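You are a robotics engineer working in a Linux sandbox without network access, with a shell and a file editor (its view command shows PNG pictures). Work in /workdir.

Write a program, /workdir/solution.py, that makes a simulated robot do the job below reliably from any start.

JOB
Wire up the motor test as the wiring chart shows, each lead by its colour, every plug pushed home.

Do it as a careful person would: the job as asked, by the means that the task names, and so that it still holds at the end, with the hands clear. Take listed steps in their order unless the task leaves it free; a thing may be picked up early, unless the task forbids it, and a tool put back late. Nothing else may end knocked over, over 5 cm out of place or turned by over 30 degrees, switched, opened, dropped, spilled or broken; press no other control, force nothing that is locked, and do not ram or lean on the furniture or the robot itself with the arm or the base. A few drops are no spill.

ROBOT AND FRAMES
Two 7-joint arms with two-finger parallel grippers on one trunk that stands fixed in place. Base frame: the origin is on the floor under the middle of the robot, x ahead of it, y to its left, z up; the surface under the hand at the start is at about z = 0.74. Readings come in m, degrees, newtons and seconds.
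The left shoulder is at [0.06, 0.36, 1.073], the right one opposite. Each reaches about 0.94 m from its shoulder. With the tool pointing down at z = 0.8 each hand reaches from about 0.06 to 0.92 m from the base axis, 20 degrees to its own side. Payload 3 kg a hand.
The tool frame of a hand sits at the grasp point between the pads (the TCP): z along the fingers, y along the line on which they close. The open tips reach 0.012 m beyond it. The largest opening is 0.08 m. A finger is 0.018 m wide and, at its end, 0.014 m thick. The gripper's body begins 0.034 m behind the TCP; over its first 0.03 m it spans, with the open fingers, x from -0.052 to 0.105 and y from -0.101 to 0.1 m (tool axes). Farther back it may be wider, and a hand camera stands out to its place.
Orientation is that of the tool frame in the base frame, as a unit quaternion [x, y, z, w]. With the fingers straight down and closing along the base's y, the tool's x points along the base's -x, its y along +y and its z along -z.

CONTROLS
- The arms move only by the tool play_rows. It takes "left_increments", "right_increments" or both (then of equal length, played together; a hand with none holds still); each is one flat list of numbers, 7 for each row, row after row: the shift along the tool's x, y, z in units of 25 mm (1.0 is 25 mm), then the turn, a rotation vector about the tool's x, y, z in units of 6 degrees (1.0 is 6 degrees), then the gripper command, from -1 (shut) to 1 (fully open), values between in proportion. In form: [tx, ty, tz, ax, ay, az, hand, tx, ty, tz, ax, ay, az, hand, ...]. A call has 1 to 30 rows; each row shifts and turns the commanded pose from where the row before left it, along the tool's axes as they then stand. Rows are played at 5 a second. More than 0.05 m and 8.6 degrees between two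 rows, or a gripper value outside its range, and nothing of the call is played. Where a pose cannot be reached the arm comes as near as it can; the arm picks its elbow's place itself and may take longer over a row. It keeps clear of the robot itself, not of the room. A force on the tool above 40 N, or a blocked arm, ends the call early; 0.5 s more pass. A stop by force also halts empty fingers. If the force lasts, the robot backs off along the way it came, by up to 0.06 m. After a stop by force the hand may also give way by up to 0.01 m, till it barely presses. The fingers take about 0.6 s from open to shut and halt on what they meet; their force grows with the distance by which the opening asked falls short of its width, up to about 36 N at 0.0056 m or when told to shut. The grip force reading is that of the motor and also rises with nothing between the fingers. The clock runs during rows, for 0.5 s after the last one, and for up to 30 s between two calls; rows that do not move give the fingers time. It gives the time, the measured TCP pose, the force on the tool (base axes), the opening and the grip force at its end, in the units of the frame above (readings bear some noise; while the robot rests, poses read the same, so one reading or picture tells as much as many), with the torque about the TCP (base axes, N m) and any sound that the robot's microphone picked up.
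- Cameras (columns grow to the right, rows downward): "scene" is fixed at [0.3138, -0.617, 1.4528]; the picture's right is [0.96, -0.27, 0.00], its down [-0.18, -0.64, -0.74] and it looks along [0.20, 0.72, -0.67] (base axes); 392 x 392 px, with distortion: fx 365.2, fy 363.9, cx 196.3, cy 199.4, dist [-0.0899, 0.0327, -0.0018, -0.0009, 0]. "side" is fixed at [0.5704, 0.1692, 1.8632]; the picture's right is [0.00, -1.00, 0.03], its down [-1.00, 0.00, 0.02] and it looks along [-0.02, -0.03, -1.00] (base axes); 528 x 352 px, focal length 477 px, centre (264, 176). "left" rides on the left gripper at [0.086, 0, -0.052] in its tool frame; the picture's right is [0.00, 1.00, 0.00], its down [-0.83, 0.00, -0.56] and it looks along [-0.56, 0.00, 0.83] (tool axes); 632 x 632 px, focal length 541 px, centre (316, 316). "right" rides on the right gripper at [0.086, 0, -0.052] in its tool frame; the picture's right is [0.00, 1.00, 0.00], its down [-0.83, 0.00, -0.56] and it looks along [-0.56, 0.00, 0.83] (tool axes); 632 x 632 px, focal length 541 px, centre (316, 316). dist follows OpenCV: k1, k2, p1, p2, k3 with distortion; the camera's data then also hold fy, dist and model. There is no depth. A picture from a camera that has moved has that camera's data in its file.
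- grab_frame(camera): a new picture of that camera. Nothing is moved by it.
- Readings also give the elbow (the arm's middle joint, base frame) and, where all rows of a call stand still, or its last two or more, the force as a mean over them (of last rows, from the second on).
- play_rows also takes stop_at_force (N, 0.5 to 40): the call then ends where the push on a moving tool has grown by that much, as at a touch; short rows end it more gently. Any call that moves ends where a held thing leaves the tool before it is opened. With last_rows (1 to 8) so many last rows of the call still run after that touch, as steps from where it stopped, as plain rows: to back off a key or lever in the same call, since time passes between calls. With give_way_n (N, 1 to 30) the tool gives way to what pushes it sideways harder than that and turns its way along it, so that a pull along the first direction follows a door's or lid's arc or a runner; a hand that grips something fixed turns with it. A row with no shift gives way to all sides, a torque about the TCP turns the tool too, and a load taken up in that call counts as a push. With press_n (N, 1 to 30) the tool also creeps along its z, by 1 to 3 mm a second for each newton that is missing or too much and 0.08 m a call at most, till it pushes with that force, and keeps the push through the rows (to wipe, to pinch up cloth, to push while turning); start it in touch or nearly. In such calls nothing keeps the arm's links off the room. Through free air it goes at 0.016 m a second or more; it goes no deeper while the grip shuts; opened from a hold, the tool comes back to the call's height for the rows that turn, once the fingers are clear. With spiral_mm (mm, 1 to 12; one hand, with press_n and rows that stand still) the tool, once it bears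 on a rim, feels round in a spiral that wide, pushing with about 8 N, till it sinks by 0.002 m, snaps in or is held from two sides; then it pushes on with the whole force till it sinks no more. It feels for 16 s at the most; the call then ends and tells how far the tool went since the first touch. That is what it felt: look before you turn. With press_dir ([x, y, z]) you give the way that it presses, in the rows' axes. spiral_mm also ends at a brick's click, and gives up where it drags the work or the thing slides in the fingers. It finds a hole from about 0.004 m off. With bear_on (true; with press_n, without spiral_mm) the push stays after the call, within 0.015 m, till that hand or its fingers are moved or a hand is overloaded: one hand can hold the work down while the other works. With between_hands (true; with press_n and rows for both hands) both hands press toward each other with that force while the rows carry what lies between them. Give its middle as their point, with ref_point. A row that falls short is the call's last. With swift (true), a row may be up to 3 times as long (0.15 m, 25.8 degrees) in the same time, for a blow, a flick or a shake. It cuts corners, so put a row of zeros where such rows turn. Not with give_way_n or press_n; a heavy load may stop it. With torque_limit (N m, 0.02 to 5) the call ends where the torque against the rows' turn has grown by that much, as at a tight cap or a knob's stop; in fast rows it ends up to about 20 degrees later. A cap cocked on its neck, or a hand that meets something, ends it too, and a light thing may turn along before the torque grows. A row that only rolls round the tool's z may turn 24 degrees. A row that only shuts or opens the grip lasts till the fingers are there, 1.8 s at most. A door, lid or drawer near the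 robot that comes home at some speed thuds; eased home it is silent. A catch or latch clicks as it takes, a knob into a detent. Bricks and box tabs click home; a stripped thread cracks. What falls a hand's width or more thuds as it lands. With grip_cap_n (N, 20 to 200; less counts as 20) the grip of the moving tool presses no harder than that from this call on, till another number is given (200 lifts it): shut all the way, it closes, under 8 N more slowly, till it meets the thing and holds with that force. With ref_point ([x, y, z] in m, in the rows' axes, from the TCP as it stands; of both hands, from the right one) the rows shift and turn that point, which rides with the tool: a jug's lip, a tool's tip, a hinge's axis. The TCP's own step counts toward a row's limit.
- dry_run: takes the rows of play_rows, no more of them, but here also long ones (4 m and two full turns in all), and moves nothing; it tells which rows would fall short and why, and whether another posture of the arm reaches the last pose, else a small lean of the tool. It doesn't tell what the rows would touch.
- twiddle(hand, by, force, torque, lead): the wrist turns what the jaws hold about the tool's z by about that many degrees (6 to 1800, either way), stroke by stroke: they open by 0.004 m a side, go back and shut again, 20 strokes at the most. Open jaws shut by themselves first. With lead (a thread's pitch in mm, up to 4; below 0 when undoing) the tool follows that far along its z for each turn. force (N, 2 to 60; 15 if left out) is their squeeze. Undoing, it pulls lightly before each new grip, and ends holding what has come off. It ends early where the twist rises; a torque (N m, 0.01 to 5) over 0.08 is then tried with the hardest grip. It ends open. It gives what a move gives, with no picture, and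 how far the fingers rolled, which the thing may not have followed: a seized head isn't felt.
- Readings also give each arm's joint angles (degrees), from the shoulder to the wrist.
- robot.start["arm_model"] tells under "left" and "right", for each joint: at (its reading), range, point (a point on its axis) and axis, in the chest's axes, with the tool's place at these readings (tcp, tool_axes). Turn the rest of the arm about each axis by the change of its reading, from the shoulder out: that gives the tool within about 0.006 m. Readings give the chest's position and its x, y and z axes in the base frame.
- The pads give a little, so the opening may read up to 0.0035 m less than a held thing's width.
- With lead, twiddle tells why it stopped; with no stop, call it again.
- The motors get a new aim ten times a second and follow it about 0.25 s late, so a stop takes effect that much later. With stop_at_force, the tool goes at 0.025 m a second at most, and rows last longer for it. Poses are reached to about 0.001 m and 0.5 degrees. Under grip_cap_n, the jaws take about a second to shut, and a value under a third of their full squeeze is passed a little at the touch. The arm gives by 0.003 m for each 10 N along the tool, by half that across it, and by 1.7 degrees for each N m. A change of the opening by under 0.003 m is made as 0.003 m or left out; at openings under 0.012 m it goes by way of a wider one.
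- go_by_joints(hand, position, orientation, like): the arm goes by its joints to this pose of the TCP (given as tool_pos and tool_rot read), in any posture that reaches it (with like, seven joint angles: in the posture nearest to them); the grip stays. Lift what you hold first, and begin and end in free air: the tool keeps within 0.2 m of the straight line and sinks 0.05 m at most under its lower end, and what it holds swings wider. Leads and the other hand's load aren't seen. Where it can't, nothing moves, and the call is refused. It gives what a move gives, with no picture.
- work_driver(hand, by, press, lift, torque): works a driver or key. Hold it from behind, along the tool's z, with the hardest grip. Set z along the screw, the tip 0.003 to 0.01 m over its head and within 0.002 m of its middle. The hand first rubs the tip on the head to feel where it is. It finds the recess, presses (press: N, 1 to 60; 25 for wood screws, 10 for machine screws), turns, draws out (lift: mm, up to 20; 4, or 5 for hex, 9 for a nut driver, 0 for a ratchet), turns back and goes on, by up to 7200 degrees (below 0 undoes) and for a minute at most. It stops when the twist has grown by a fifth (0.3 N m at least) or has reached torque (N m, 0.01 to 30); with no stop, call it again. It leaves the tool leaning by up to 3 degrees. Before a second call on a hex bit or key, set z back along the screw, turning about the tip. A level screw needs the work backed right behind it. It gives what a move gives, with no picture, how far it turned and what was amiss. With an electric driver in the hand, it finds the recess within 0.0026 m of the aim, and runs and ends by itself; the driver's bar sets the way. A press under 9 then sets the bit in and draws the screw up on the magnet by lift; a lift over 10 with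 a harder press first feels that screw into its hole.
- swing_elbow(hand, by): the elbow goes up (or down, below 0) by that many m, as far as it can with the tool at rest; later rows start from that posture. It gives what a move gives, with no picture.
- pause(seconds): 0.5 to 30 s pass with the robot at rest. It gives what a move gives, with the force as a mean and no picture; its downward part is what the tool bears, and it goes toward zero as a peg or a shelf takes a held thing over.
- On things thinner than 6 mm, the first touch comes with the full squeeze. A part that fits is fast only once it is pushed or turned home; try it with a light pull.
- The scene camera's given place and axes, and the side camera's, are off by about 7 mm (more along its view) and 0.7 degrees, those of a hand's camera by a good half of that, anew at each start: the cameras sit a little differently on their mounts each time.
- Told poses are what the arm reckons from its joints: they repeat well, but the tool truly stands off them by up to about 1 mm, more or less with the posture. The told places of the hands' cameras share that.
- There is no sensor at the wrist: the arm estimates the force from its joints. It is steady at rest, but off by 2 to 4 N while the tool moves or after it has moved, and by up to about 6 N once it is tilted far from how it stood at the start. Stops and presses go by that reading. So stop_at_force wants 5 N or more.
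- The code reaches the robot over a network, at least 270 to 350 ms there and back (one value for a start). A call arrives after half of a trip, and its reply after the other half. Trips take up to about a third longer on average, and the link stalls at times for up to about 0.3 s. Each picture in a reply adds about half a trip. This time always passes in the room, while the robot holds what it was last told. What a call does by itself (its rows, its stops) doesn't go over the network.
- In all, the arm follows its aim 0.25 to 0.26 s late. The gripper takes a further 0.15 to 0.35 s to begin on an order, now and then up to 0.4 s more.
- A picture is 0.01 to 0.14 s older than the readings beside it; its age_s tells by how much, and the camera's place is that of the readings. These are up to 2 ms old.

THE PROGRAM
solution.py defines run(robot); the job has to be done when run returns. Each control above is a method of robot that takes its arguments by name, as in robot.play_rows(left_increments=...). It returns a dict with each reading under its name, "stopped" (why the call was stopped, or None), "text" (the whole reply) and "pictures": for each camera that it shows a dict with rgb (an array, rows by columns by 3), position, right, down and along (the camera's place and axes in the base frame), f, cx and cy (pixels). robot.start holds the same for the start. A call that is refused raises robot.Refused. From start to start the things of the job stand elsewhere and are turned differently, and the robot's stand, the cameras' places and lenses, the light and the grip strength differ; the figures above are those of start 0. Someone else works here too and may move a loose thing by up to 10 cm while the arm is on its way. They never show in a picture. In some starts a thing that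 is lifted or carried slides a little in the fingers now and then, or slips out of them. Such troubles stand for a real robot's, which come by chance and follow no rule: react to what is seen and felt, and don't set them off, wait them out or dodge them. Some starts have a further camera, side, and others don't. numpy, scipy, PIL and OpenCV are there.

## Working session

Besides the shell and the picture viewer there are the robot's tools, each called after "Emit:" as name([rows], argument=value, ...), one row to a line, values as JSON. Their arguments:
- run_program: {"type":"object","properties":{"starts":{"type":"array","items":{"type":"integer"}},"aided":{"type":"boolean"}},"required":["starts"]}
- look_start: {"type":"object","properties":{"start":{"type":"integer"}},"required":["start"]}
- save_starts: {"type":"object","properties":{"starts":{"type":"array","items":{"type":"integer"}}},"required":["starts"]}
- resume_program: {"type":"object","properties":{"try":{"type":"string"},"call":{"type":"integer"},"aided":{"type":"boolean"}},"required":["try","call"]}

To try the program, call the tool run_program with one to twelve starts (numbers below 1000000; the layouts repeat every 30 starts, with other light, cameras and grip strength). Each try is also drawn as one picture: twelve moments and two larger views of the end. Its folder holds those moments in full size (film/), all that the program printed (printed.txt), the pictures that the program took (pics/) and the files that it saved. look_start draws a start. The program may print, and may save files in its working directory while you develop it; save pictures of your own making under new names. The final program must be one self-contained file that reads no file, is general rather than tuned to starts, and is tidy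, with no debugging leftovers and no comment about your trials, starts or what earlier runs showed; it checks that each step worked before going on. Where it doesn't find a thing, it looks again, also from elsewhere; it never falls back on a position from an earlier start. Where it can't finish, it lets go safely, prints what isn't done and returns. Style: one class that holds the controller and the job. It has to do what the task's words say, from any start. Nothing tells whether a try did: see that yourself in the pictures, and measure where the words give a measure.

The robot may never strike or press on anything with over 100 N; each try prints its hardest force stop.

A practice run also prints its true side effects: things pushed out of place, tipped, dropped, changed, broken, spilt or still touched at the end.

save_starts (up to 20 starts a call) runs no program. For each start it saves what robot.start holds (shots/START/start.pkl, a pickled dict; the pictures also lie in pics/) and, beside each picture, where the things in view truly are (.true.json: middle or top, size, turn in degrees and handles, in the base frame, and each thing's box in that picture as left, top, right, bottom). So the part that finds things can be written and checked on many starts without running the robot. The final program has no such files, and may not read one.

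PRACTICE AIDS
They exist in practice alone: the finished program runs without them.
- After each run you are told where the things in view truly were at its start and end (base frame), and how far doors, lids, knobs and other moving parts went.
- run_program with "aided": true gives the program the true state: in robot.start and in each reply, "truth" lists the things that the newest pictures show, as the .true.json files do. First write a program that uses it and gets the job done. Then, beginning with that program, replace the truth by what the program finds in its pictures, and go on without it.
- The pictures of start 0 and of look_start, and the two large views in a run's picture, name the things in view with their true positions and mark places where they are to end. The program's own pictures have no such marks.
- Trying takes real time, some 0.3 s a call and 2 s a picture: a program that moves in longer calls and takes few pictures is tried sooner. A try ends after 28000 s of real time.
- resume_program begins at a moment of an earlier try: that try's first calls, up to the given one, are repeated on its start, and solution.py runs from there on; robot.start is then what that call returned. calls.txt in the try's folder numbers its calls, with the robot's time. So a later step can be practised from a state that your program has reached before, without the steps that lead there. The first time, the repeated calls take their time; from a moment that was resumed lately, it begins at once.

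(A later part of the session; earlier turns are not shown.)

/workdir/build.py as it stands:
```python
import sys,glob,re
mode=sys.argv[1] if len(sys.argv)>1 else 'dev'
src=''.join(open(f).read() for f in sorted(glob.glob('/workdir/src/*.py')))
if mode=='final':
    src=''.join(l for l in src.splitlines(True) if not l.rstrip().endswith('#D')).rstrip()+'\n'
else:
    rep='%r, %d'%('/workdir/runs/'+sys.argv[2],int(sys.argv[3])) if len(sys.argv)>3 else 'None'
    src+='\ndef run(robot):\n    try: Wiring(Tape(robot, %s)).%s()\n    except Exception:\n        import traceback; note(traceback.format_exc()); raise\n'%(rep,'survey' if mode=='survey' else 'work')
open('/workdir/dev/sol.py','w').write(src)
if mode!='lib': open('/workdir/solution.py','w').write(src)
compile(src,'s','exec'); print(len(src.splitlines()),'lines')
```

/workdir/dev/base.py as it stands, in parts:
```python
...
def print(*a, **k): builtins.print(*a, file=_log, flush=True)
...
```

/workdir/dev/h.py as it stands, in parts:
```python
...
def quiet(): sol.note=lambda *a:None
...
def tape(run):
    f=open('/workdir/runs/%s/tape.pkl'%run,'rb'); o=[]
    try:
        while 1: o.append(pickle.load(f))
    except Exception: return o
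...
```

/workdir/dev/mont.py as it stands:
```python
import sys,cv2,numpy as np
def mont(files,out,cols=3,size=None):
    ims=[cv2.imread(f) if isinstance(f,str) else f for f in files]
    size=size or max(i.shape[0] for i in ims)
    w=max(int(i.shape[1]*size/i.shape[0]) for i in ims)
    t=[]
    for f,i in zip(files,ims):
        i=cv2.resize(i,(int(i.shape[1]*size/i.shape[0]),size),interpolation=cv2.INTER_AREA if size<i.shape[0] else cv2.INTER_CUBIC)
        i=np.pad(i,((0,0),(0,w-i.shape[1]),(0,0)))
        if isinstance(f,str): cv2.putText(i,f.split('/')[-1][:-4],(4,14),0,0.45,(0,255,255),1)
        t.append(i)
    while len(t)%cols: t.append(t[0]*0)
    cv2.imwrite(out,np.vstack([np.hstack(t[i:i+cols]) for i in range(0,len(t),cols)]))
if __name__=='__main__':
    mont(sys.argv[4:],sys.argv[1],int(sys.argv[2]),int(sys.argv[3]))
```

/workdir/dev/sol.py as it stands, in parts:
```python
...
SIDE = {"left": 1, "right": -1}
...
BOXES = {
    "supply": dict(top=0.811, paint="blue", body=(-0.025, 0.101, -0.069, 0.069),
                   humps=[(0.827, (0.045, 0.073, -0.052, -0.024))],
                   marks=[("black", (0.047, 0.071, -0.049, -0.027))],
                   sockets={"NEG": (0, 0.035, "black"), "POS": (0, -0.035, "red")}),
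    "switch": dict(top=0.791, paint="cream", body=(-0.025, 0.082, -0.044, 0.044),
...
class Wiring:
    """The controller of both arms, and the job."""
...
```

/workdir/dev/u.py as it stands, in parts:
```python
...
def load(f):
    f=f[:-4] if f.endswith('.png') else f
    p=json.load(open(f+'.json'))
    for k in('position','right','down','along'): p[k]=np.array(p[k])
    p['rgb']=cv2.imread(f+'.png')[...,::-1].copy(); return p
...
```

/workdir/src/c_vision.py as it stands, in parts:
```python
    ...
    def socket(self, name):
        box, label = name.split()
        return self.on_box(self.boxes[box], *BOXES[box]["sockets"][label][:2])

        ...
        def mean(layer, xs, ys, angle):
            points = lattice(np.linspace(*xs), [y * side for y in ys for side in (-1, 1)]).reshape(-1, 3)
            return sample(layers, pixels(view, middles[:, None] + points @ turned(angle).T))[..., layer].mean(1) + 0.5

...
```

```bash
cd /workdir && for s in 1; do grep -v '   move\|box \|dots\|chart\|{.bla\|fingers\|unwind' runs/017_start$s/log.txt | cut -c1-210 | head -150; done
```

```text
  9   10 calibrate left [-0.92 -0.6   4.7  -0.04] 0.41 [1. 1. 1.] [152. 122.  82.]
  9   10 calibrate right [ 6.33 -1.03  3.91  0.47] 0.4 [1.   1.01 0.99] [139. 110.  76.]
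 11   22 ===== green ['stand D', 'voltmeter POS']
 13   34 grasp green left [0.5892 0.2844 0.755 ] [-26.   0.   0.] cost 1.7 score 0.88 [0.5892 0.2844 0.7458] 154 TRUE [([0.585, 0.286, 0.746], -206.0, 90), ([0.567, 0.25, 0.746], -206.0, 90)]
 16   41 spot [0.36  0.18  0.746] cost 0.0 room 0.147 apart 0.115 anchor 0.242
 20   54 held 1 score 0.83 sides 0.57 face 1.00 front [13.5  1.6 10.2] slant 89.0 TRUE [[4.4, -0.2, 8.8, -97.0, 124]]
 25   64 held 1 score 1.00 sides 1.00 face 1.00 front [-1.3  0.8 23.1] slant -0.2 TRUE [[1.3, -0.6, 11.6, -97.0, 124]]
 29   70 insert stand D left yaw -165.0
 32   78 held 1 score 0.96 sides 0.89 face 1.00 front [-0.6  1.4 21.3] slant 0.3 TRUE [[1.8, -0.3, 11.2, 28.0, 14]]
 32   78 ring [-1.1 -1.1  0. ] 0.09
 34   82 held 1 score 0.97 sides 0.93 face 1.00 front [-2.   1.6 21.8] slant 0.2 TRUE [[2.1, 0.2, 10.0, 28.0, 1]]
 34   82 ring [0. 0. 0.] 0.33
 36   85 peck (0, 0) start [-0.  -0.5  3.7] end [ 0.1 -0.6 -1.9] depth 1.9 F [-1.5  2.4 11.5]
 37   87 peck (0, 0) start [-0.  -0.5  3.7] end [ 0.1 -0.5 -2. ] depth 2.0 F [-1.2  2.9 18.2]
 41   91 peck (0, 0) start [ 0.1 -0.5  2.8] end [-0.8 -0.3 -3.8] depth 5.8 F [0.1 0.3 5.1]
 42   93 peck (0, 0) start [ 0.1 -0.5  2.8] end [-0.8 -0.5 -7. ] depth 9.0 F [0.  0.  5.1]
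 43   95 press 26 True [ 0.5188 -0.0011  0.7568] F [-6.   4.5 25.4] w 0.0112
 44   97 home stand D True [-2.   0.1 16.2]
 47  106 ===== green ['voltmeter POS']
 53  116 grasp green right [0.2748 0.2041 0.755 ] [120.   0.   0.] cost 9.4 score 0.96 [0.2748 0.2041 0.7458] 120 TRUE [([0.522, 0.002, 0.783], 28.0, 0), ([0.274, 0.207, 0.746], -239.0, 90)]
 56  122 spot [ 0.36  -0.18   0.746] cost 0.0 room 0.149 apart 0.085 anchor 0.241
 59  131 ===== green ['voltmeter POS']
 65  144 grasp green right [ 0.362 -0.193  0.755] [-3.  0.  0.] cost 0.9 score 0.95 [ 0.362  -0.193   0.7458] 177 TRUE [([0.522, 0.002, 0.783], 28.0, 0), ([0.358, -0.193, 0.746], -183.0, 90)]
 70  154 held 1 score 0.86 sides 0.64 face 1.00 front [13.8  0.1  9. ] slant 90.2 TRUE [[4.7, 0.2, 8.7, 17.0, 125]]
 75  164 held 1 score 1.00 sides 1.00 face 1.00 front [-0.8 -0.5 23. ] slant 0.3 TRUE [[0.9, -0.2, 10.8, 17.0, 125]]
 79  170 insert voltmeter POS right yaw 180.0
 82  178 held 1 score 0.78 sides 0.63 face 0.88 front [-0.6  0.4 21.9] slant -0.1 TRUE [[2.2, -0.4, 9.4, 79.0, 14]]
 82  178 ring [-1.7 -1.6  0. ] 0.16
 84  181 held 1 score 0.87 sides 0.67 face 1.00 front [-1.9  0.  22.5] slant -0.1 TRUE [[1.6, 0.0, 9.9, 80.0, 1]]
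 84  181 ring [0.1 1.4 0. ] 0.38
 87  186 peck (0, 0) start [ 0.1 -0.7  3.5] end [-0.3  0.4 -2.7] depth 2.7 F [-2.4 -2.   9.1]
 88  187 peck (0, 0) start [ 0.1 -0.7  3.5] end [-0.2  0.4 -2.7] depth 2.7 F [-4.6 -2.9 16.1]
 91  191 peck (0, 0) start [0.3 0.2 2.8] end [ 0.5  0.2 -0.9] depth 3.6 F [-3.4 -0.6 11.8]
 94  194 peck (1.3, 0) start [-0.  -0.3  3.8] end [ 0.7  0.1 -3.8] depth 6.5 F [0.7 1.  5.9]
 95  196 peck (1.3, 0) start [-0.  -0.3  3.8] end [ 0.6  0.4 -7.7] depth 10.4 F [0.  0.2 4.5]
 96  198 press 26 True [ 0.5254 -0.1348  0.7739] F [-4.  -3.7 24.7] w 0.0112
 97  200 home voltmeter POS True [-2.3 -0.5 17.1]
 99  204 ===== purple ['stand C', 'voltmeter NEG']
101  210 grasp purple right [ 0.417  -0.2606  0.7551] [-5.  0.  0.] cost 1.4 score 0.86 [ 0.417  -0.2606  0.7459] 175 TRUE []
104  217 spot [ 0.52  -0.32   0.746] cost 0.0 room 0.161 apart 0.088 anchor 0.241
107  227 held 1 score 0.93 sides 0.82 face 1.00 front [13.3  0.4  7.1] slant 94.2 TRUE []
112  236 held 1 score 1.00 sides 1.00 face 1.00 front [-3.1  0.7 23. ] slant -0.0 TRUE []
116  242 insert voltmeter NEG right yaw 180.0
119  251 held 1 score 0.81 sides 0.54 face 1.00 front [-0.4  0.6 21.6] slant -0.0 TRUE []
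119  251 ring [-9.6 11.3  0. ] 0.05
119  251 SETBACK the socket voltmeter NEG was not where it had been
119  251 spot [ 0.34  -0.16   0.746] cost 0.0 room 0.166 apart 0.110 anchor 0.241
138  291 ===== purple ['stand C', 'voltmeter NEG']
140  312 grasp purple right [ 0.5419 -0.3489  0.7552] [121.   0.   0.] cost 1.0 score 0.99 [ 0.5419 -0.3489  0.746 ] -59 TRUE []
143  318 spot [0.34  0.08  0.746] cost 0.0 room 0.162 apart 0.144 anchor 0.241
147  333 held 1 score 0.82 sides 0.71 face 0.89 front [13.   0.3  8.8] slant 91.8 TRUE []
152  342 held 1 score 1.00 sides 1.00 face 1.00 front [-1.7 -0.4 22.6] slant 0.3 TRUE []
156  348 insert voltmeter NEG right yaw 180.0
159  357 held 1 score 0.83 sides 0.57 face 1.00 front [-0.1  0.5 22.4] slant -0.1 TRUE []
159  357 ring [  7.5 -14.    0. ] 0.04
159  357 SETBACK the socket voltmeter NEG was not where it had been
159  357 spot [ 0.36  -0.18   0.746] cost 0.1 room 0.152 apart 0.060 anchor 0.261
174  386 ===== purple ['stand C', 'voltmeter NEG']
176  401 grasp purple left [0.3714 0.1168 0.7551] [-6.  0.  0.] cost 2.4 score 0.68 [0.3714 0.1168 0.7459] 174 TRUE []
179  408 spot [0.46  0.42  0.746] cost 0.0 room 0.208 apart 0.091 anchor 0.241
183  420 held 1 score 0.83 sides 0.57 face 1.00 front [13.7  1.6  8.9] slant 90.8 TRUE []
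187  431 SETBACK the pin of the purple plug was missed
187  431 spot [0.36  0.2   0.746] cost 0.0 room 0.149 apart 0.078 anchor 0.242
201  457 ===== black ['supply NEG', 'stand A']
203  473 grasp black right [ 0.4675 -0.1607  0.755 ] [-2.  0.  0.] cost 2.9 score 0.71 [ 0.4675 -0.1607  0.7458] 178 TRUE [([0.463, -0.161, 0.746], -182.0, 90), ([0.462, -0.201, 0.746], -182.0, 90)]
206  482 spot [0.36  0.12  0.746] cost 0.0 room 0.144 apart 0.064 anchor 0.242
210  495 held 45 score 0.40 sides 0.12 face 0.58 front [13.5  0.   9.5] slant 90.2 TRUE [[4.5, -0.3, 8.7, -269.0, 124]]
215  506 held 45 score 0.39 sides 0.45 face 0.72 front [ 8.8  1.9 24.3] slant 30.6 TRUE [[1.2, 1.2, 11.6, -269.0, 124]]
219  514 insert stand A right yaw 200.0
221  518 SETBACK an arm did not get where it was sent
221  518 spot [ 0.34  -0.16   0.746] cost 0.2 room 0.163 apart 0.067 anchor 0.281
240  557 ===== black ['supply NEG', 'stand A']
242  576 grasp black left [0.3529 0.1205 0.7551] [-71.   0.   0.] cost 3.0 score 0.54 [0.3529 0.1205 0.7459] 109 TRUE [([0.304, -0.015, 0.746], -113.0, 90), ([0.351, 0.125, 0.746], -71.0, 90)]
245  583 spot [0.38  0.08  0.746] cost 0.0 room 0.122 apart 0.106 anchor 0.238
248  593 held 1 score 0.70 sides 0.25 face 1.00 front [13.8  1.4  9.3] slant 91.0 TRUE [[4.5, 0.0, 9.1, 89.0, 125]]
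253  603 held 45 score 0.38 sides 0.40 face 0.72 front [17.1  0.3 19.3] slant 38.1 TRUE [[-0.4, 0.6, 11.7, 90.0, 125]]
257  611 insert stand A left yaw -154.98544097232474
260  619 held 45 score 0.29 sides 0.17 face 0.78 front [-1.1  0.9 16.1] slant 1.5 TRUE [[-3.5, 0.0, 9.1, -153.0, 13]]
260  619 ring [-0.6 -1.   0. ] 0.11
262  624 held 45 score 0.44 sides 0.16 face 0.75 front [16.8 -0.  21. ] slant 37.9 TRUE [[-3.3, 0.0, 9.6, -153.0, 36]]
262  624 ring [-2.4 -1.9  0. ] 0.02
263  627 SETBACK an arm did not get where it was sent
264  629 spot [ 0.34  -0.16   0.746] cost 0.0 room 0.163 apart 0.071 anchor 0.243
279  664 ===== black ['supply NEG', 'stand A']
297  746 grasp black right [ 0.3292 -0.1121  0.755 ] [203.   0.   0.] cost 3.7 score 0.41 [ 0.3292 -0.1121  0.7458] 23 TRUE [([0.451, 0.087, 0.746], -234.0, 90), ([0.332, -0.11, 0.746], -156.0, 90)]
300  753 spot [0.36  0.12  0.746] cost 0.0 room 0.144 apart 0.064 anchor 0.242
304  767 held 45 score 0.43 sides 0.08 face 0.67 front [13.2  0.   8.3] slant 91.7 TRUE [[2.5, -0.5, 8.9, -149.0, 125]]
309  778 held 45 score 0.36 sides 0.76 face 0.09 front [-2.4 -0.2 22.6] slant 0.3 TRUE [[-1.4, 0.0, 11.0, -150.0, 125]]
313  786 insert stand A right yaw 200.0
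315  792 SETBACK an arm did not get where it was sent
315  792 spot [ 0.34  -0.14   0.746] cost 0.1 room 0.157 apart 0.064 anchor 0.261
321  816 STOP stopped in row 3 (right hand): the arm was blocked (arm near the robot's body); the commanded pose is now the measured one
323  821 STOP stopped in row 2 (right hand): the arm was blocked (arm near the robot's body); the commanded pose is now the measured one
324  822 STOP stopped in row 1 (right hand): the arm was blocked (arm near the robot's body); the commanded pose is now the measured one
338  844 ===== blue ['ammeter NEG', 'stand B']
340  862 grasp blue left [0.6042 0.4727 0.7551] [11.  0.  0.] cost 1.5 score 0.93 [0.6042 0.4727 0.7459] -169 TRUE [([0.6, 0.472, 0.746], -169.0, 90), ([0.608, 0.433, 0.746], -169.0, 90)]
343  870 spot [ 0.34  -0.14   0.746] cost 0.4 room 0.157 apart 0.057 anchor 0.279
347  885 held 1 score 0.83 sides 0.57 face 1.00 front [12.8  1.6 10.1] slant 90.4 TRUE [[4.0, 0.3, 9.7, -94.0, 125]]
352  895 held 1 score 0.97 sides 0.93 face 1.00 front [-1.1  1.3 23.2] slant -0.2 TRUE [[0.0, 0.4, 12.5, -93.0, 125]]
356  902 insert stand B left yaw -105.0
357  905 SETBACK an arm did not get where it was sent
357  905 spot [0.38  0.14  0.746] cost 0.8 room 0.126 apart 0.050 anchor 0.283
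380  962 ===== blue ['ammeter NEG', 'stand B']
382  989 grasp blue left [0.5231 0.2546 0.7551] [10.  0.  0.] cost 3.3 score 0.66 [0.5231 0.2546 0.7459] -170 TRUE [([0.685, 0.375, 0.746], -190.0, 90), ([0.519, 0.254, 0.746], -170.0, 90)]
385  996 spot [ 0.34  -0.02   0.746] cost 0.1 room 0.156 apart 0.058 anchor 0.242
389 1008 held 1 score 0.77 sides 0.61 face 0.88 front [13.3  1.7 10.4] slant 89.7 TRUE [[4.3, -0.1, 10.3, -108.0, 124]]
394 1018 held 1 score 1.00 sides 1.00 face 1.00 front [-0.8  0.1 22.2] slant -0.1 TRUE [[0.9, -0.8, 11.3, -107.0, 124]]
397 1024 insert stand B left yaw -105.0
398 1028 SETBACK an arm did not get where it was sent
398 1028 spot [0.38  0.16  0.746] cost 0.5 room 0.127 apart 0.056 anchor 0.184
415 1066 ===== blue ['ammeter NEG', 'stand B']
417 1087 grasp blue left [0.5235 0.4876 0.755 ] [-144.    0.    0.] cost 3.2 score 0.67 [0.5235 0.4876 0.7458] 36 TRUE [([0.641, 0.529, 0.746], -73.0, 90), ([0.527, 0.492, 0.746], -144.0, 90)]
420 1094 spot [0.38  0.16  0.746] cost 0.1 room 0.127 apart 0.063 anchor 0.259
424 1109 held 1 score 0.73 sides 0.57 face 0.83 front [13.8  1.5  8.4] slant 90.9 TRUE [[4.8, -0.3, 8.6, -220.0, 125]]
429 1119 held 1 score 1.00 sides 1.00 face 1.00 front [-1.5  0.7 22.5] slant 0.2 TRUE [[0.4, -0.5, 11.2, -220.0, 125]]
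432 1124 insert stand B left yaw -105.0
433 1128 SETBACK an arm did not get where it was sent
433 1128 spot [0.4   0.42  0.746] cost 0.1 room 0.230 apart 0.061 anchor 0.261
450 1164 ===== red ['supply POS', 'switch IN']
452 1185 grasp red left [0.4413 0.3045 0.755 ] [28.  0.  0.] cost 0.9 score 0.97 [0.4413 0.3045 0.7458] -152 TRUE [([0.438, 0.303, 0.746], -152.0, 90), ([0.458, 0.267, 0.746], -150.0, 90)]
454 1188 STOP stopped in row 3 (left hand): the force on the tool changed by as much as was asked; the commanded pose now lies on the row's line, as far along as the tool got
454 1188 SETBACK the hand met something on its way to the red plug
```

```bash
cd /workdir && ls runs/014_start0 runs/014_start0/film | head -40; grep -h 'home\|SETBACK\|insert' runs/014_start*/log.txt | cut -c1-150 | head -70
```

```text
runs/014_start0:
calls.txt
film
film.png
log.txt
pics
printed.txt
solution.py
tape.pkl

runs/014_start0/film:
00_0s.png
01_22s.png
02_46s.png
03_60s.png
04_79s.png
05_97s.png
06_120s.png
07_142s.png
08_161s.png
09_190s.png
10_230s.png
11_259s.png
 42   90 SETBACK a plug did not snap home
 80  168 SETBACK a plug did not snap home
178  353 SETBACK a plug did not snap home
213  426 SETBACK a plug did not snap home
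250  506 SETBACK a plug did not snap home
287  583 SETBACK a plug did not snap home
 68  143 SETBACK a plug did not snap home
 89  191 SETBACK an arm did not get where it was sent
109  237 SETBACK an arm did not get where it was sent
129  284 SETBACK an arm did not get where it was sent
154  334 SETBACK an arm did not get where it was sent
164  353 SETBACK the hand met something on its way to the purple plug
236  457 SETBACK the purple plug did not find the socket voltmeter NEG
269  520 SETBACK an arm did not get where it was sent
279  539 SETBACK the hand met something on its way to the purple plug
```

```bash
cd /workdir && for s in 2 3 6; do echo == $s; grep 'home\|SETBACK\|insert\|STOP' runs/017_start$s/log.txt | cut -c1-130; done
```

```text
== 2
 15   41 STOP stopped in row 15 (left hand): the force on the tool changed by as much as was asked; the commanded pose now lies on
 15   41 SETBACK the hand met something on its way to the green plug
 42  107 insert stand D left yaw -160.0
 44  112 SETBACK an arm did not get where it was sent
 77  197 insert stand D left yaw -160.0
 79  203 SETBACK an arm did not get where it was sent
110  284 insert voltmeter NEG right yaw 180.0
113  293 SETBACK the socket voltmeter NEG was not where it had been
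146  381 insert voltmeter NEG right yaw 180.0
149  390 SETBACK the socket voltmeter NEG was not where it had been
183  482 insert voltmeter NEG right yaw 180.0
186  490 SETBACK the socket voltmeter NEG was not where it had been
212  568 SETBACK an arm did not get where it was sent
236  634 SETBACK an arm did not get where it was sent
260  698 SETBACK an arm did not get where it was sent
292  776 insert stand B left yaw -105.0
293  780 SETBACK an arm did not get where it was sent
326  864 insert stand B left yaw -105.0
327  868 SETBACK an arm did not get where it was sent
359  959 insert stand B left yaw -105.0
360  962 SETBACK an arm did not get where it was sent
393 1045 insert supply POS left yaw -180.16393979857367
395 1051 SETBACK an arm did not get where it was sent
428 1134 insert supply POS left yaw -180.17207019496075
430 1139 SETBACK an arm did not get where it was sent
462 1221 insert supply POS left yaw -180.16185258232267
464 1230 SETBACK an arm did not get where it was sent
== 3
 27   68 insert stand D left yaw -165.0
 29   74 SETBACK an arm did not get where it was sent
 53  133 SETBACK the boxes were not found
 79  203 insert stand D left yaw -165.0
 81  210 SETBACK an arm did not get where it was sent
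114  297 insert stand D left yaw -160.0
116  303 SETBACK an arm did not get where it was sent
140  359 SETBACK the boxes were not found
158  404 SETBACK the boxes were not found
185  475 insert voltmeter NEG right yaw 180.0
195  496 home voltmeter NEG True [-0.1  0.1 15. ]
216  538 insert stand C left yaw -195.0
231  566 home stand C True [-1.1  0.3 15.8]
254  620 insert stand A right yaw 200.0
256  625 SETBACK an arm did not get where it was sent
289  706 insert stand A right yaw 200.0
291  710 SETBACK an arm did not get where it was sent
310  764 STOP stopped in row 9 (right hand): the force on the tool changed by as much as was asked; the commanded pose now lies on
310  764 SETBACK the hand met something on its way to the black plug
324  801 STOP stopped in row 14 (left hand): the force on the tool changed by as much as was asked; the commanded pose now lies on
324  801 SETBACK the hand met something on its way to the blue plug
340  838 STOP stopped in row 14 (left hand): the force on the tool changed by as much as was asked; the commanded pose now lies on
340  838 SETBACK the hand met something on its way to the blue plug
354  873 STOP stopped in row 15 (left hand): the force on the tool passed its limit at 40 N (the readings are from after the stop)
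354  873 SETBACK the hand met something on its way to the blue plug
370  913 STOP stopped in row 14 (left hand): the force on the tool changed by as much as was asked; the commanded pose now lies on
370  913 SETBACK the hand met something on its way to the red plug
398  978 insert supply POS left yaw -180.0
400  984 SETBACK an arm did not get where it was sent
425 1049 SETBACK an arm did not get where it was sent
457 1136 insert ammeter POS right yaw 182.29420640869435
459 1142 SETBACK an arm did not get where it was sent
== 6
 29   71 insert stand D left yaw -160.0
 43   96 home stand D True [-0.7 -0.1 15.6]
 65  143 insert voltmeter POS right yaw 180.0
 81  172 home voltmeter POS True [-1.5  0.1 17.1]
100  213 insert voltmeter NEG right yaw 180.0
103  222 SETBACK the socket voltmeter NEG was not where it had been
134  302 insert voltmeter NEG right yaw 180.0
137  310 SETBACK the socket voltmeter NEG was not where it had been
169  390 insert voltmeter NEG right yaw 180.0
172  399 SETBACK the socket voltmeter NEG was not where it had been
204  485 insert stand A left yaw -154.82266935448288
213  505 home stand A True [ 0.4  0.8 15.6]
233  544 insert supply NEG left yaw -177.23974096717234
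243  565 home supply NEG True [ 0.7 -0.1 14.9]
263  609 insert stand B left yaw -105.0
265  616 SETBACK the socket stand B was not where it had been
290  672 SETBACK the boxes were not found
317  741 insert stand B left yaw -105.0
319  748 SETBACK the socket stand B was not where it had been
339  798 STOP stopped in row 14 (left hand): the force on the tool changed by as much as was asked; the commanded pose now lies on
339  798 SETBACK the hand met something on its way to the blue plug
360  847 SETBACK an arm did not get where it was sent
383  904 SETBACK an arm did not get where it was sent
408  969 SETBACK an arm did not get where it was sent
441 1048 insert ammeter POS right yaw 180.0
443 1054 SETBACK an arm did not get where it was sent
478 1136 insert ammeter POS right yaw 180.0
480 1144 SETBACK an arm did not get where it was sent
512 1220 insert ammeter POS right yaw 180.0
514 1225 SETBACK an arm did not get where it was sent
```

```bash
cd /workdir && ls runs/014_start0/pics | tail -5; ls runs/014_start6/film; python3 - <<'E'
import cv2,glob,numpy as np
ims=[]
for r in ['014_start0','014_start3','014_start6','017_start1','017_start3','017_start6']:
    f=sorted(glob.glob('runs/%s/film/*.png'%r))[-1]
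    im=cv2.imread(f); print(im.shape)
    ims.append(cv2.resize(im,(640,int(640*im.shape[0]/im.shape[1])),interpolation=cv2.INTER_AREA))
h=min(i.shape[0] for i in ims); ims=[i[:h] for i in ims]
cv2.imwrite('v/a.png',np.vstack([np.hstack(ims[:3]),np.hstack(ims[3:])]))
E
```

```text
142_left.png
148_left.json
148_left.png
151_left.json
151_left.png
00_0s.png
01_38s.png
02_58s.png
03_83s.png
04_114s.png
05_145s.png
06_199s.png
07_249s.png
08_308s.png
09_375s.png
10_465s.png
11_544s.png
(400, 640, 3)
(400, 640, 3)
(400, 640, 3)
(400, 640, 3)
(400, 640, 3)
(400, 640, 3)
```

View /workdir/v/a.png

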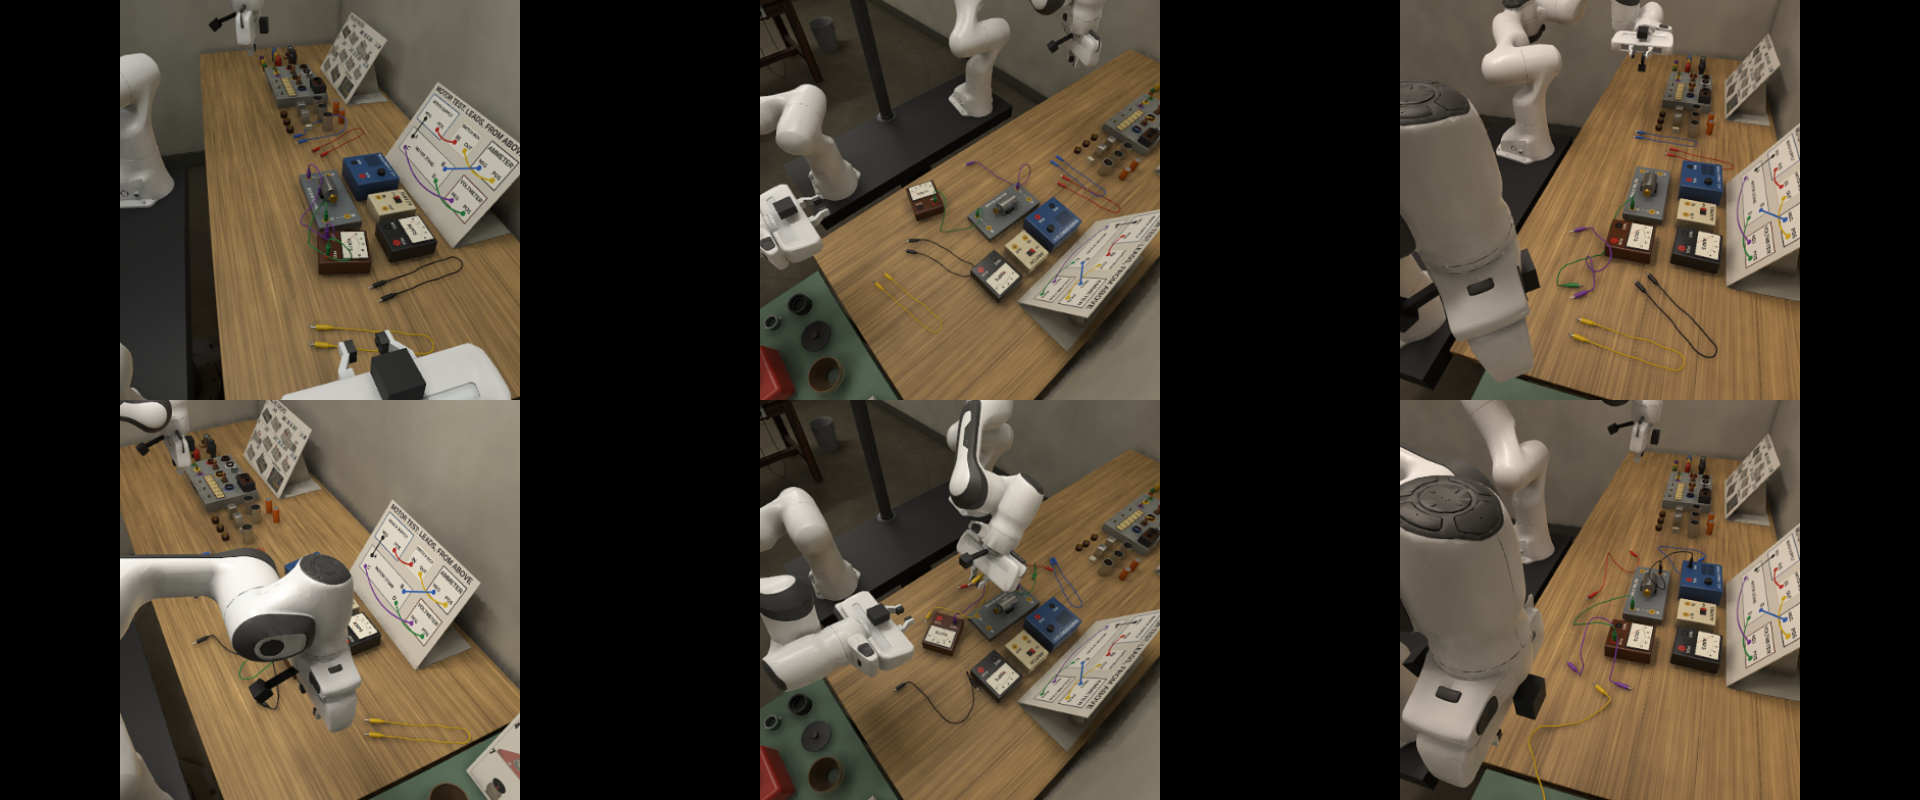

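```bash
cd /workdir && for s in 1 2 3 6; do grep -B3 -A1 'STOP.*force' runs/017_start$s/log.txt | grep -v SETBACK | cut -c1-230; done; sed -n '/^183 /,/^188 /p' runs/017_start1/log.txt | cut -c1-220
```

```text
451 1185    move right [ 0.42 -0.46  1.1 ] [ 0. -0. 12.] err [ 2.1 -0.9 -0.3] F [-1.4  0.8  2.6] w 0.0442 q [ -1 -25 -11 137  -8  79  -9]
452 1185 grasp red left [0.4413 0.3045 0.755 ] [28.  0.  0.] cost 0.9 score 0.97 [0.4413 0.3045 0.7458] -152 TRUE [([0.438, 0.303, 0.746], -152.0, 90), ([0.458, 0.267, 0.746], -150.0, 90)]
453 1187    move left [0.4413 0.3045 0.795 ] [28.  0.  0.] err [ 0.3 -0.1 -0.3] F [2.  1.1 1.8] w 0.02 q [ -2  12   8 157  -8  11  42]
454 1188 STOP stopped in row 3 (left hand): the force on the tool changed by as much as was asked; the commanded pose now lies on the row's line, as far along as the tool got
454 1188    move left [0.4413 0.3045 0.755 ] [28.  0.  0.] err [ 1.   0.1 38.4] F [2.9 0.7 5. ] w 0.02 q [ -1  13   8 157  -8  11  42]
 12   35    move right [ 0.42 -0.46  1.1 ] [-0. -0.  3.] err [-0.5 -0.2 -0.6] F [-0.1  0.7  0.3] w 0.0441 q [  5 -32 -18 144 -10  71  -6]
 13   35 grasp green left [0.623  0.2948 0.755 ] [8. 0. 0.] cost 3.2 score 0.97 [0.623  0.2948 0.7458] -172 TRUE [([0.62, 0.295, 0.746], -172.0, 89), ([0.628, 0.256, 0.746], -168.0, 89)]
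 14   37    move left [0.623  0.2948 0.825 ] [8. 0. 0.] err [ 0.9 -0.6  0.6] F [0.  0.9 0.5] w 0.0199 q [  2  26   4 123  -4  31  17]
 15   41 STOP stopped in row 15 (left hand): the force on the tool changed by as much as was asked; the commanded pose now lies on the row's line, as far along as the tool got
 15   41    move left [0.623  0.2948 0.755 ] [8. 0. 0.] err [-0.2 -0.2  0.4] F [-1.4  0.3  3. ] w 0.0199 q [  3  36   3 121  -4  24  18]
307  759    move right [ 0.5799 -0.3935  0.8552] [81.  0.  0.] err [-1.5  0.4 -0.8] F [-0.8 -2.   0.1] w 0.0201 q [ 12  17 -15 134   9  30 -91]
308  759 grasp black right [ 0.5839 -0.3884  0.7552] [89.  0.  0.] cost 4.1 score 0.51 [ 0.5839 -0.3884  0.746 ] -91 TRUE [([0.694, -0.219, 0.746], -180.0, 90), ([0.583, -0.394, 0.748], -100.0, 78)]
309  761    move right [ 0.5839 -0.3884  0.7952] [89.  0.  0.] err [-0.9  0.5  0.3] F [-1.5 -2.1  0.7] w 0.0201 q [   9   26  -10  131   11   24 -100]
310  764 STOP stopped in row 9 (right hand): the force on the tool changed by as much as was asked; the commanded pose now lies on the row's line, as far along as the tool got
310  764    move right [ 0.5839 -0.3884  0.7552] [89.  0.  0.] err [0.5 0.2 0.8] F [-0.1  0.   0. ] w 0.0201 q [   7   32   -9  129   14   20 -103]
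--
321  795    move right [ 0.42 -0.46  1.1 ] [-0.  0.  3.] err [-1.2 -0.3  0.5] F [-1.3 -1.6 -0.9] w 0.0441 q [ 18 -35 -29 143 -17  73   0]
322  795 grasp blue left [0.531  0.3543 0.7551] [9. 0. 0.] cost 20.8 score 0.72 [0.527  0.3545 0.7459] 177 TRUE [([0.518, 0.369, 0.746], -172.0, 90), ([0.523, 0.355, 0.746], -183.0, 90)]
323  797    move left [0.531  0.3543 0.8251] [9. 0. 0.] err [-0.7  0.  -0.2] F [ 0.5 -0.8  0. ] w 0.0251 q [ 13  15 -11 143   8  22   4]
324  801 STOP stopped in row 14 (left hand): the force on the tool changed by as much as was asked; the commanded pose now lies on the row's line, as far along as the tool got
324  801    move left [0.531  0.3543 0.7551] [9. 0. 0.] err [-0.4 -0.4  8.6] F [0.  0.7 1.5] w 0.0251 q [ 10  26  -7 140  12  14   1]
--
337  832    move right [ 0.42 -0.46  1.1 ] [ 0. -0.  3.] err [-0.3  0.9 -0.1] F [ 0.1 -3.1 -0.5] w 0.0441 q [ 10 -33 -22 143 -13  71  -4]
338  832 grasp blue left [0.5217 0.3685 0.7551] [7. 0. 0.] cost 19.8 score 0.68 [0.5217 0.3685 0.7459] -173 TRUE [([0.518, 0.368, 0.746], -172.0, 90), ([0.523, 0.355, 0.746], -183.0, 90)]
339  834    move left [0.5217 0.3685 0.8251] [7. 0. 0.] err [-0.5  0.1 -0.1] F [-2.1  2.2 -0.3] w 0.0201 q [ 14  15 -14 145  10  21   0]
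340  838 STOP stopped in row 14 (left hand): the force on the tool changed by as much as was asked; the commanded pose now lies on the row's line, as far along as the tool got
340  838    move left [0.5217 0.3685 0.7551] [7. 0. 0.] err [ 0.1 -0.9  8.6] F [-1.9  1.3  0.4] w 0.0201 q [ 11  25  -9 142  17  14  -6]
--
351  867    move right [ 0.42 -0.46  1.1 ] [ 0. -0.  3.] err [-1.4  0.  -0.9] F [-0.4 -0.4 -0.8] w 0.0441 q [ 20 -36 -30 143 -19  73   1]
352  867 grasp blue left [0.5267 0.3542 0.7551] [-3.  0.  0.] cost 27.8 score 0.73 [0.5267 0.3542 0.7459] 177 TRUE [([0.518, 0.368, 0.746], -172.0, 90), ([0.523, 0.354, 0.746], -182.0, 90)]
353  869    move left [0.5267 0.3542 0.8251] [-3.  0.  0.] err [-0.5  0.2  0.3] F [-0.2 -0.8 -0.2] w 0.0201 q [ 15  15 -13 144   9  22  -8]
354  873 STOP stopped in row 15 (left hand): the force on the tool passed its limit at 40 N (the readings are from after the stop); the commanded pose is now the measured one
354  873    move left [0.5267 0.3542 0.7551] [-3.  0.  0.] err [-0.2  0.3  8.5] F [-2.4 -0.2  2.5] w 0.0201 q [ 11  25  -8 141  14  14 -12]
--
367  907    move right [ 0.42 -0.46  1.1 ] [-0. -0.  3.] err [-0.5  0.6 -0.5] F [-1.1 -3.2 -1.9] w 0.0441 q [  2 -32 -15 144  -9  70  -7]
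368  907 grasp red left [0.6103 0.3178 0.755 ] [19.  0.  0.] cost 1.6 score 0.98 [0.6103 0.3178 0.7458] -161 TRUE [([0.607, 0.317, 0.746], -161.0, 90), ([0.612, 0.289, 0.746], -167.0, 90)]
369  909    move left [0.6103 0.3178 0.825 ] [19.  0.  0.] err [ 0.1  0.2 -0.8] F [-0.8 -1.  -0.2] w 0.0201 q [ 17  25 -12 127  10  29  16]
370  913 STOP stopped in row 14 (left hand): the force on the tool changed by as much as was asked; the commanded pose now lies on the row's line, as far along as the tool got
370  913    move left [0.6103 0.3178 0.755 ] [19.  0.  0.] err [-0.4 -0.7  7.8] F [-0.8  1.5  0.3] w 0.0201 q [ 15  33  -9 124  13  23  14]
336  792    move right [ 0.42 -0.46  1.1 ] [-0. -0.  3.] err [ 0.5 -0.9 -0.7] F [ 2.3  1.2 -0.4] w 0.0443 q [ -4 -31 -10 144  -6  70 -10]
337  792 grasp blue left [0.5651 0.4354 0.7551] [-4.  0.  0.] cost 21.9 score 0.51 [0.5651 0.4354 0.7459] 176 TRUE [([0.665, 0.375, 0.746], 40.0, 90), ([0.562, 0.437, 0.746], -182.0, 89)]
338  794    move left [0.5651 0.4354 0.8251] [-4.  0.  0.] err [-0.4 -0.3 -0.1] F [1.9 0.9 2.3] w 0.0201 q [ 15  21 -22 135  17  26 -24]
339  798 STOP stopped in row 14 (left hand): the force on the tool changed by as much as was asked; the commanded pose now lies on the row's line, as far along as the tool got
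339  798    move left [0.5651 0.4354 0.7551] [-4.  0.  0.] err [-0.2  0.1  8.9] F [1.2 0.9 1.7] w 0.0201 q [ 12  30 -17 132  24  21 -30]
183  420 held 1 score 0.83 sides 0.57 face 1.00 front [13.7  1.6  8.9] slant 90.8 TRUE []
184  426    move right [0.5097 0.243  1.0253] [ 90.   0. -74.] err [ -1.  -11.2   1.9] F [-1.  -1.3 -0.8] w 0.0263 q [164 -99 -93 102 -85  16 -15]
185  427    fingers right 0 0.0 24.1
186  429    fingers right 0.026 0.026 0.1
187  431    move right [0.5097 0.1661 1.0473] [ 90.   0. -74.] err [-0.2  1.   0.1] F [-0.5 -2.1 -0.4] w 0.026 q [153 -89 -97 114 -74  10 -18]
187  431 SETBACK the pin of the purple plug was missed
187  431 spot [0.36  0.2   0.746] cost 0.0 room 0.149 apart 0.078 anchor 0.242
188  436    move left [0.36   0.2    0.7949] [64.  0.  0.] err [ 0.5  0.9 -0.4] F [ 0.7 -0.3 -0.3] w 0.0107 q [  9   9  14 165 -19   7 106]
```

```bash
mkdir -p /workdir/dev && cd /workdir && python3 build.py lib && cat > dev/kin.py <<'E'
import pickle, numpy as np
from scipy.spatial.transform import Rotation as R
M=pickle.load(open('/workdir/shots/0/start.pkl','rb'))['arm_model']
CH=np.array([0,0,1.073])
def rot(a,t):
    K=np.array([[0,-a[2],a[1]],[a[2],0,-a[0]],[-a[1],a[0],0]]); return np.eye(3)+np.sin(t)*K+(1-np.cos(t))*K@K
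def fk(h,q):
    m=M[h]; Rm=np.eye(3); t=np.zeros(3); ax=[];pt=[]
    for a,p,q0,qi in zip(m['axis'],m['point'],m['at'],q):
        a=np.array(a)/np.linalg.norm(a);p=np.array(p)
        ax.append(Rm@a); pt.append(Rm@p+t)
        r=rot(a,np.radians(qi-q0)); t=t+Rm@(p-r@p); Rm=Rm@r
    P=Rm@np.array(m['tcp'])+t; A=Rm@np.array(m['tool_axes']).T
    ax=np.array(ax);pt=np.array(pt)
    J=np.vstack([np.cross(ax,P-pt).T,ax.T])
    return P+CH,A,J,pt+CH
LIM=np.array(M['left']['range'])
def follow(h,q,P,A,W=np.ones(7),it=4,null=0,qn=None):
    q=np.array(q,float)
    for k in range(it):
        p,a,J,_=fk(h,q); e=np.concatenate([P-p,R.from_matrix(A@a.T).as_rotvec()])
        w=W.copy()
        for _ in range(3):
            Jw=J*w; Ji=w[:,None]*Jw.T@np.linalg.inv(Jw@Jw.T+1e-5*np.eye(6))
            d=np.degrees(Ji@e)
            if null and k==0: d+=(np.eye(7)-Ji@J)@(null*(qn-q))
            bad=((q+d<LIM[:,0])|(q+d>LIM[:,1]))&(w>0)
            if not bad.any(): break
            w[bad]=0
        q=np.clip(q+d*min(1,30/np.abs(d).max()),LIM[:,0],LIM[:,1])
    p,a,_,_=fk(h,q)
    return q,np.linalg.norm(P-p),np.degrees(np.linalg.norm(R.from_matrix(A@a.T).as_rotvec()))
def rows(h,q,flat,**kw):
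    P,A,_,_=fk(h,q)
    for r in np.reshape(flat,(-1,7)):
        P=P+A@r[:3]*0.025; A=A@R.from_rotvec(r[3:6]*6,degrees=True).as_matrix()
        q,e,ea=follow(h,q,P,A,**kw)
    return q,e,ea
E
cat > dev/t6.py <<'E'
from h import *
import kin
data=[]
for run in ['017_start1','017_start6']:
    st=None
    for name,kw,r in tape(run):
        if isinstance(r,str) or name=='grab_frame': continue
        if name=='play_rows' and st and not r['stopped'] and 'press_n' not in kw:
            for h in SIDE:
                if h+'_increments' in kw and len(kw[h+'_increments'])>70:
                    data.append((h,np.array(st[h+'_joint angles']),kw[h+'_increments'],np.array(r[h+'_joint angles']),np.array(r[h+'_tool_pos'])))
        st={k:v for k,v in r.items() if k!='pictures'}
pickle.dump(data,open('/tmp/kd.pkl','wb'))
print(len(data))
print(np.abs([kin.fk(h,q1)[0]-p for h,q0,f,q1,p in data]).max(0))
for h,q0,f,q1,p in data[:45]:
    q,e,ea=kin.rows(h,q0,f,it=2)
    print(h[0],len(f)//7,q0.round().astype(int),q1.round().astype(int),(q-q1).round().astype(int))
E
cd dev && python3 t6.py
```

```text
1338 lines
282
[0.0009 0.001  0.0009]
l 30 [  5  32   3 128  -4  20 -15] [ 14 -46  10 131   7  95 -10] [-1  0  0  0  0  0  0]
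l 16 [ 14 -48  11 137   8  90 -10] [ -1  -9  29 140  55  44  78] [-2  0  2  0  0  0  0]
r 16 [  6 -32 -18 143 -11  71  -6] [ 90 -72 -81 153   7  27 -88] [ 0  1  0  0  2  0 -1]
l 11 [ -1  -9  29 140  55  44  78] [ -8  30  18 138 104 113  14] [0 0 0 0 0 0 0]
l 30 [ -8  30  18 137 103 112  14] [  7  12  45 125 -42  58 -58] [-2  1  2  0 -1  1  1]
r 30 [117 -74 -89 149   7   5 -89] [ 53 -78 -82 137   1  79 -91] [0 0 0 0 0 0 0]
l 19 [ 20 -26 -29 136 -14  83  -2] [ 20 -26 -29 135 -14  83  -2] [0 0 0 0 0 0 0]
r 19 [ 68  40   1 113  -2  27 -50] [  49   10  -14  163   16    8 -194] [-2  0  2  0  0 -1  0]
l 30 [ 20 -26 -29 135 -14  83  -2] [ 20 -26 -29 135 -14  83  -2] [0 0 0 0 0 0 0]
r 30 [  35   18   -1  161   13    1 -191] [ -1 -35  28 147  19  80   6] [ 6  1 -6  1 -3 -1  3]
l 17 [ 20 -26 -29 136 -14  83  -2] [ 71 -82 -82 157  -6  43 -80] [0 0 0 0 0 0 0]
r 17 [ 18  19   2 160 -36   1  58] [ -1  -6  42 137  57  36  87] [-11  -1  11   0   1   1  -1]
r 11 [ -1  -6  42 137  57  36  87] [ -6  33  30 137 111 105   8] [0 0 0 0 0 0 0]
l 30 [ 95 -76 -87 159  -7  16 -80] [ 54 -81 -81 137  -3  79 -88] [ 0 -3  0  0 -2  0  2]
r 30 [ -6  33  30 136 111 106   8] [ -8  -6  48 142 -40  47 -65] [-2  0  2  0  0  0  0]
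l 26 [ 54 -81 -81 137  -3  79 -88] [ 53 -81 -81 137  -3  79 -87] [0 0 0 0 0 0 0]
r 26 [   2    0   24  130    0   49 -154] [-24  -5  36 164   9  22   9] [-3  0  4  0  1 -1 -1]
r 28 [ -6  22  12 155 -43   6  53] [-19 -29  19 124   9  84  -8] [-6 -1  5  0  3  0 -3]
l 13 [ 53 -81 -81 137  -3  79 -88] [113 -72 -86 141   2  16 -81] [ 0  0  0  0 -1  0  0]
r 13 [-19 -29  19 124   9  84  -8] [-21  -7  34 137  51  52  70] [-2  0  2  0  0  1  0]
r 12 [-21  -7  34 137  51  52  70] [-32  39  30 129  89 112  20] [ 2 -1 -2  0  1  1  0]
l 30 [139 -66 -94 130   2   4 -77] [ 53 -78 -80 138  -4  79 -88] [ 0 -1  0  0 -1  0  1]
r 30 [-32  40  30 129  90 112  20] [-45  34  94 135 -71  76 -46] [ 0 -1  0  0  0  0  0]
l 30 [ 53 -78 -80 138  -4  79 -88] [ 53 -78 -79 137  -4  79 -88] [0 0 0 0 0 0 0]
r 30 [-56  53  97 140 -75  65 -93] [-122   20  164  165  -54   41  119] [-7  3 -4 -1  1  3 -6]
r 29 [-122   19  163  165  -54   41  119] [-122   18  163  164  -54   40  119] [ -9 -12   0  -7   0  -5   0]
l 18 [ 15  -6   6 119   5  78  20] [  0 -25 -12 137  -8  79  -9] [ 0  0 -1  0  0  0  0]
r 18 [ 14  -7   8 119   6  78  20] [  10   12   -8  140    4   27 -123] [ 1  0 -1  0  0  0  0]
r 30 [   7   28   -4  138    8   14 -125] [  6 -26  12 108   5  98  -5] [-1  0  0  0  0  0  0]
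r 11 [  6 -26  12 108   5  98  -5] [ 22 -19  30 114  10  83  -8] [-1  0  1  0  0  0  0]
l 19 [  0 -25 -12 137  -8  79  -9] [  82  -63  -79  150   22   38 -100] [ 0  2  0  0  3  1 -2]
r 19 [ 22 -19  30 114  10  83  -8] [  7  -3  26 135  53  39  83] [-1  0  1  0  0  0  1]
r 12 [  7  -3  26 135  53  39  84] [ -4  34  20 132 108 112  14] [0 0 0 0 0 0 0]
l 30 [ 109  -63  -84  148   28   14 -103] [  50  -64  -80  137    9   80 -100] [0 1 0 0 1 0 0]
r 30 [ -4  34  20 132 108 112  14] [  5   8  42 128 -48  57 -57] [-2  0  2  0  0  0  0]
l 15 [  50  -64  -80  137    9   80 -100] [  50  -64  -80  137    9   80 -100] [0 0 0 0 0 0 0]
r 15 [  -3    2   42  139  -19   31 -126] [   0    6   28  159   85   25 -149] [ 1  0  0  0 -1  0  1]
r 12 [   0   16   27  155   92   21 -159] [ -26  -23   -2  138   24   82 -129] [ 1  0 -1  0  0  0  0]
l 30 [ 27  22   6 153 -22   6  49] [  5 -35  -9 120  -5  95   6] [-3  0  2  0  1  0 -1]
l 15 [  4 -38  -9 131  -6  86   6] [  2 -10  -2 140  42  58  64] [0 0 0 0 0 0 0]
r 15 [ -3 -31 -11 144  -7  70 -10] [132 -64 -86 135  27   5 -97] [ 0  1  0 -1  5  1 -4]
l 15 [  2 -10  -2 140  42  58  64] [  9   9  14 165 -19   7 106] [-3  0  3  0 -1  0  1]
r 15 [153 -89 -97 114 -74  10 -18] [ 53 -82 -80 138  -4  79 -86] [  3 -17   1  -1 -13   3  13]
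l 13 [ 26  18  -1 163 -14  -1 102] [  1 -33 -14 146  -9  67  56] [-5  0  4  0  2 -1 -2]
r 14 [ 16  13   9 146  -7  21  33] [ 18  26   5 143 -11  12  36] [0 0 0 0 0 0 0]
```

```bash
cd /workdir && ls runs | tr '\n' ' '; ls runs/*/w.pkl | tr '\n' ' '; cd dev; cat > t7.py <<'E'
from h import *
import glob
quiet()
S={}
for f in sorted(glob.glob('/workdir/runs/*/w.pkl')):
    run=f.split('/')[-2]; d=pickle.load(open(f,'rb'))
    w=Wiring.__new__(Wiring); w.boxes=d[1]
    S[int(run.split('start')[1])%30]=d[1]
print(sorted(S))
pickle.dump(S,open('boxes.pkl','wb'))
for b in BOXES:
    for l in BOXES[b]['sockets']:
        P=[]
        for k,bx in S.items():
            w.boxes=bx; P.append(w.socket(b+' '+l))
        P=np.array(P); print(b,l,P.min(0)[:2].round(3),P.mean(0)[:2].round(3),P.max(0)[:2].round(3),'reachL %.2f-%.2f'%tuple(np.percentile(np.hypot(P[:,0]-.06,P[:,1]-.36),[0,100])),'reachR %.2f-%.2f'%tuple(np.percentile(np.hypot(P[:,0]-.06,P[:,1]+.36),[0,100])))
    print('  yaw',np.percentile([bx[b].yaw for bx in S.values()],[0,50,100]).round())
E
python3 t7.py
```

```text
003_start0 004_start0 005_start0 006_start0 007_start0 008_start0 008_start13 008_start16 008_start17 008_start21 008_start6 009_start0 010_start0 011_start0 012_start0 012_start1 012_start2 012_start3 012_start4 012_start5 012_start6 012_start7 012_start8 012_start9 013_start0 013_start1 013_start2 013_start3 013_start4 013_start5 013_start6 013_start7 013_start8 013_start9 014_start0 014_start3 014_start6 015_start3 016_start3 017_start1 017_start2 017_start3 017_start6 runs/013_start0/w.pkl runs/013_start1/w.pkl runs/013_start2/w.pkl runs/013_start3/w.pkl runs/013_start4/w.pkl runs/013_start5/w.pkl runs/013_start6/w.pkl runs/013_start7/w.pkl runs/013_start8/w.pkl runs/013_start9/w.pkl [0, 1, 2, 3, 4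, 5, 6, 7, 8, 9]
supply NEG [0.638 0.099] [0.69  0.196] [0.737 0.308] reachL 0.58-0.72 reachR 0.77-0.91
supply POS [0.635 0.029] [0.691 0.126] [0.742 0.238] reachL 0.59-0.74 reachR 0.73-0.86
  yaw [-5. -0.  9.]
switch IN [ 0.646 -0.059] [0.708 0.038] [0.758 0.147] reachL 0.62-0.81 reachR 0.71-0.81
switch OUT [ 0.642 -0.107] [ 0.707 -0.01 ] [0.755 0.099] reachL 0.64-0.84 reachR 0.68-0.79
  yaw [-5. -0.  1.]
ammeter NEG [ 0.64  -0.184] [ 0.695 -0.085] [0.743 0.026] reachL 0.68-0.86 reachR 0.64-0.76
ammeter POS [ 0.63 -0.24] [ 0.695 -0.14 ] [ 0.751 -0.03 ] reachL 0.70-0.90 reachR 0.61-0.73
  yaw [-11.   0.   8.]
voltmeter NEG [ 0.462 -0.184] [ 0.522 -0.082] [0.578 0.007] reachL 0.54-0.71 reachR 0.48-0.60
voltmeter POS [ 0.468 -0.24 ] [ 0.522 -0.138] [ 0.582 -0.049] reachL 0.58-0.76 reachR 0.46-0.58
  yaw [-14.  -1.  11.]
stand A [0.54  0.087] [0.602 0.188] [0.655 0.294] reachL 0.49-0.63 reachR 0.69-0.84
stand B [ 0.533 -0.103] [ 0.597 -0.002] [0.646 0.104] reachL 0.55-0.73 reachR 0.59-0.72
stand C [0.481 0.09 ] [0.542 0.189] [0.595 0.293] reachL 0.43-0.58 reachR 0.65-0.80
stand D [ 0.473 -0.1  ] [ 0.537 -0.   ] [0.586 0.103] reachL 0.50-0.68 reachR 0.54-0.67
  yaw [-6. -2.  1.]
```

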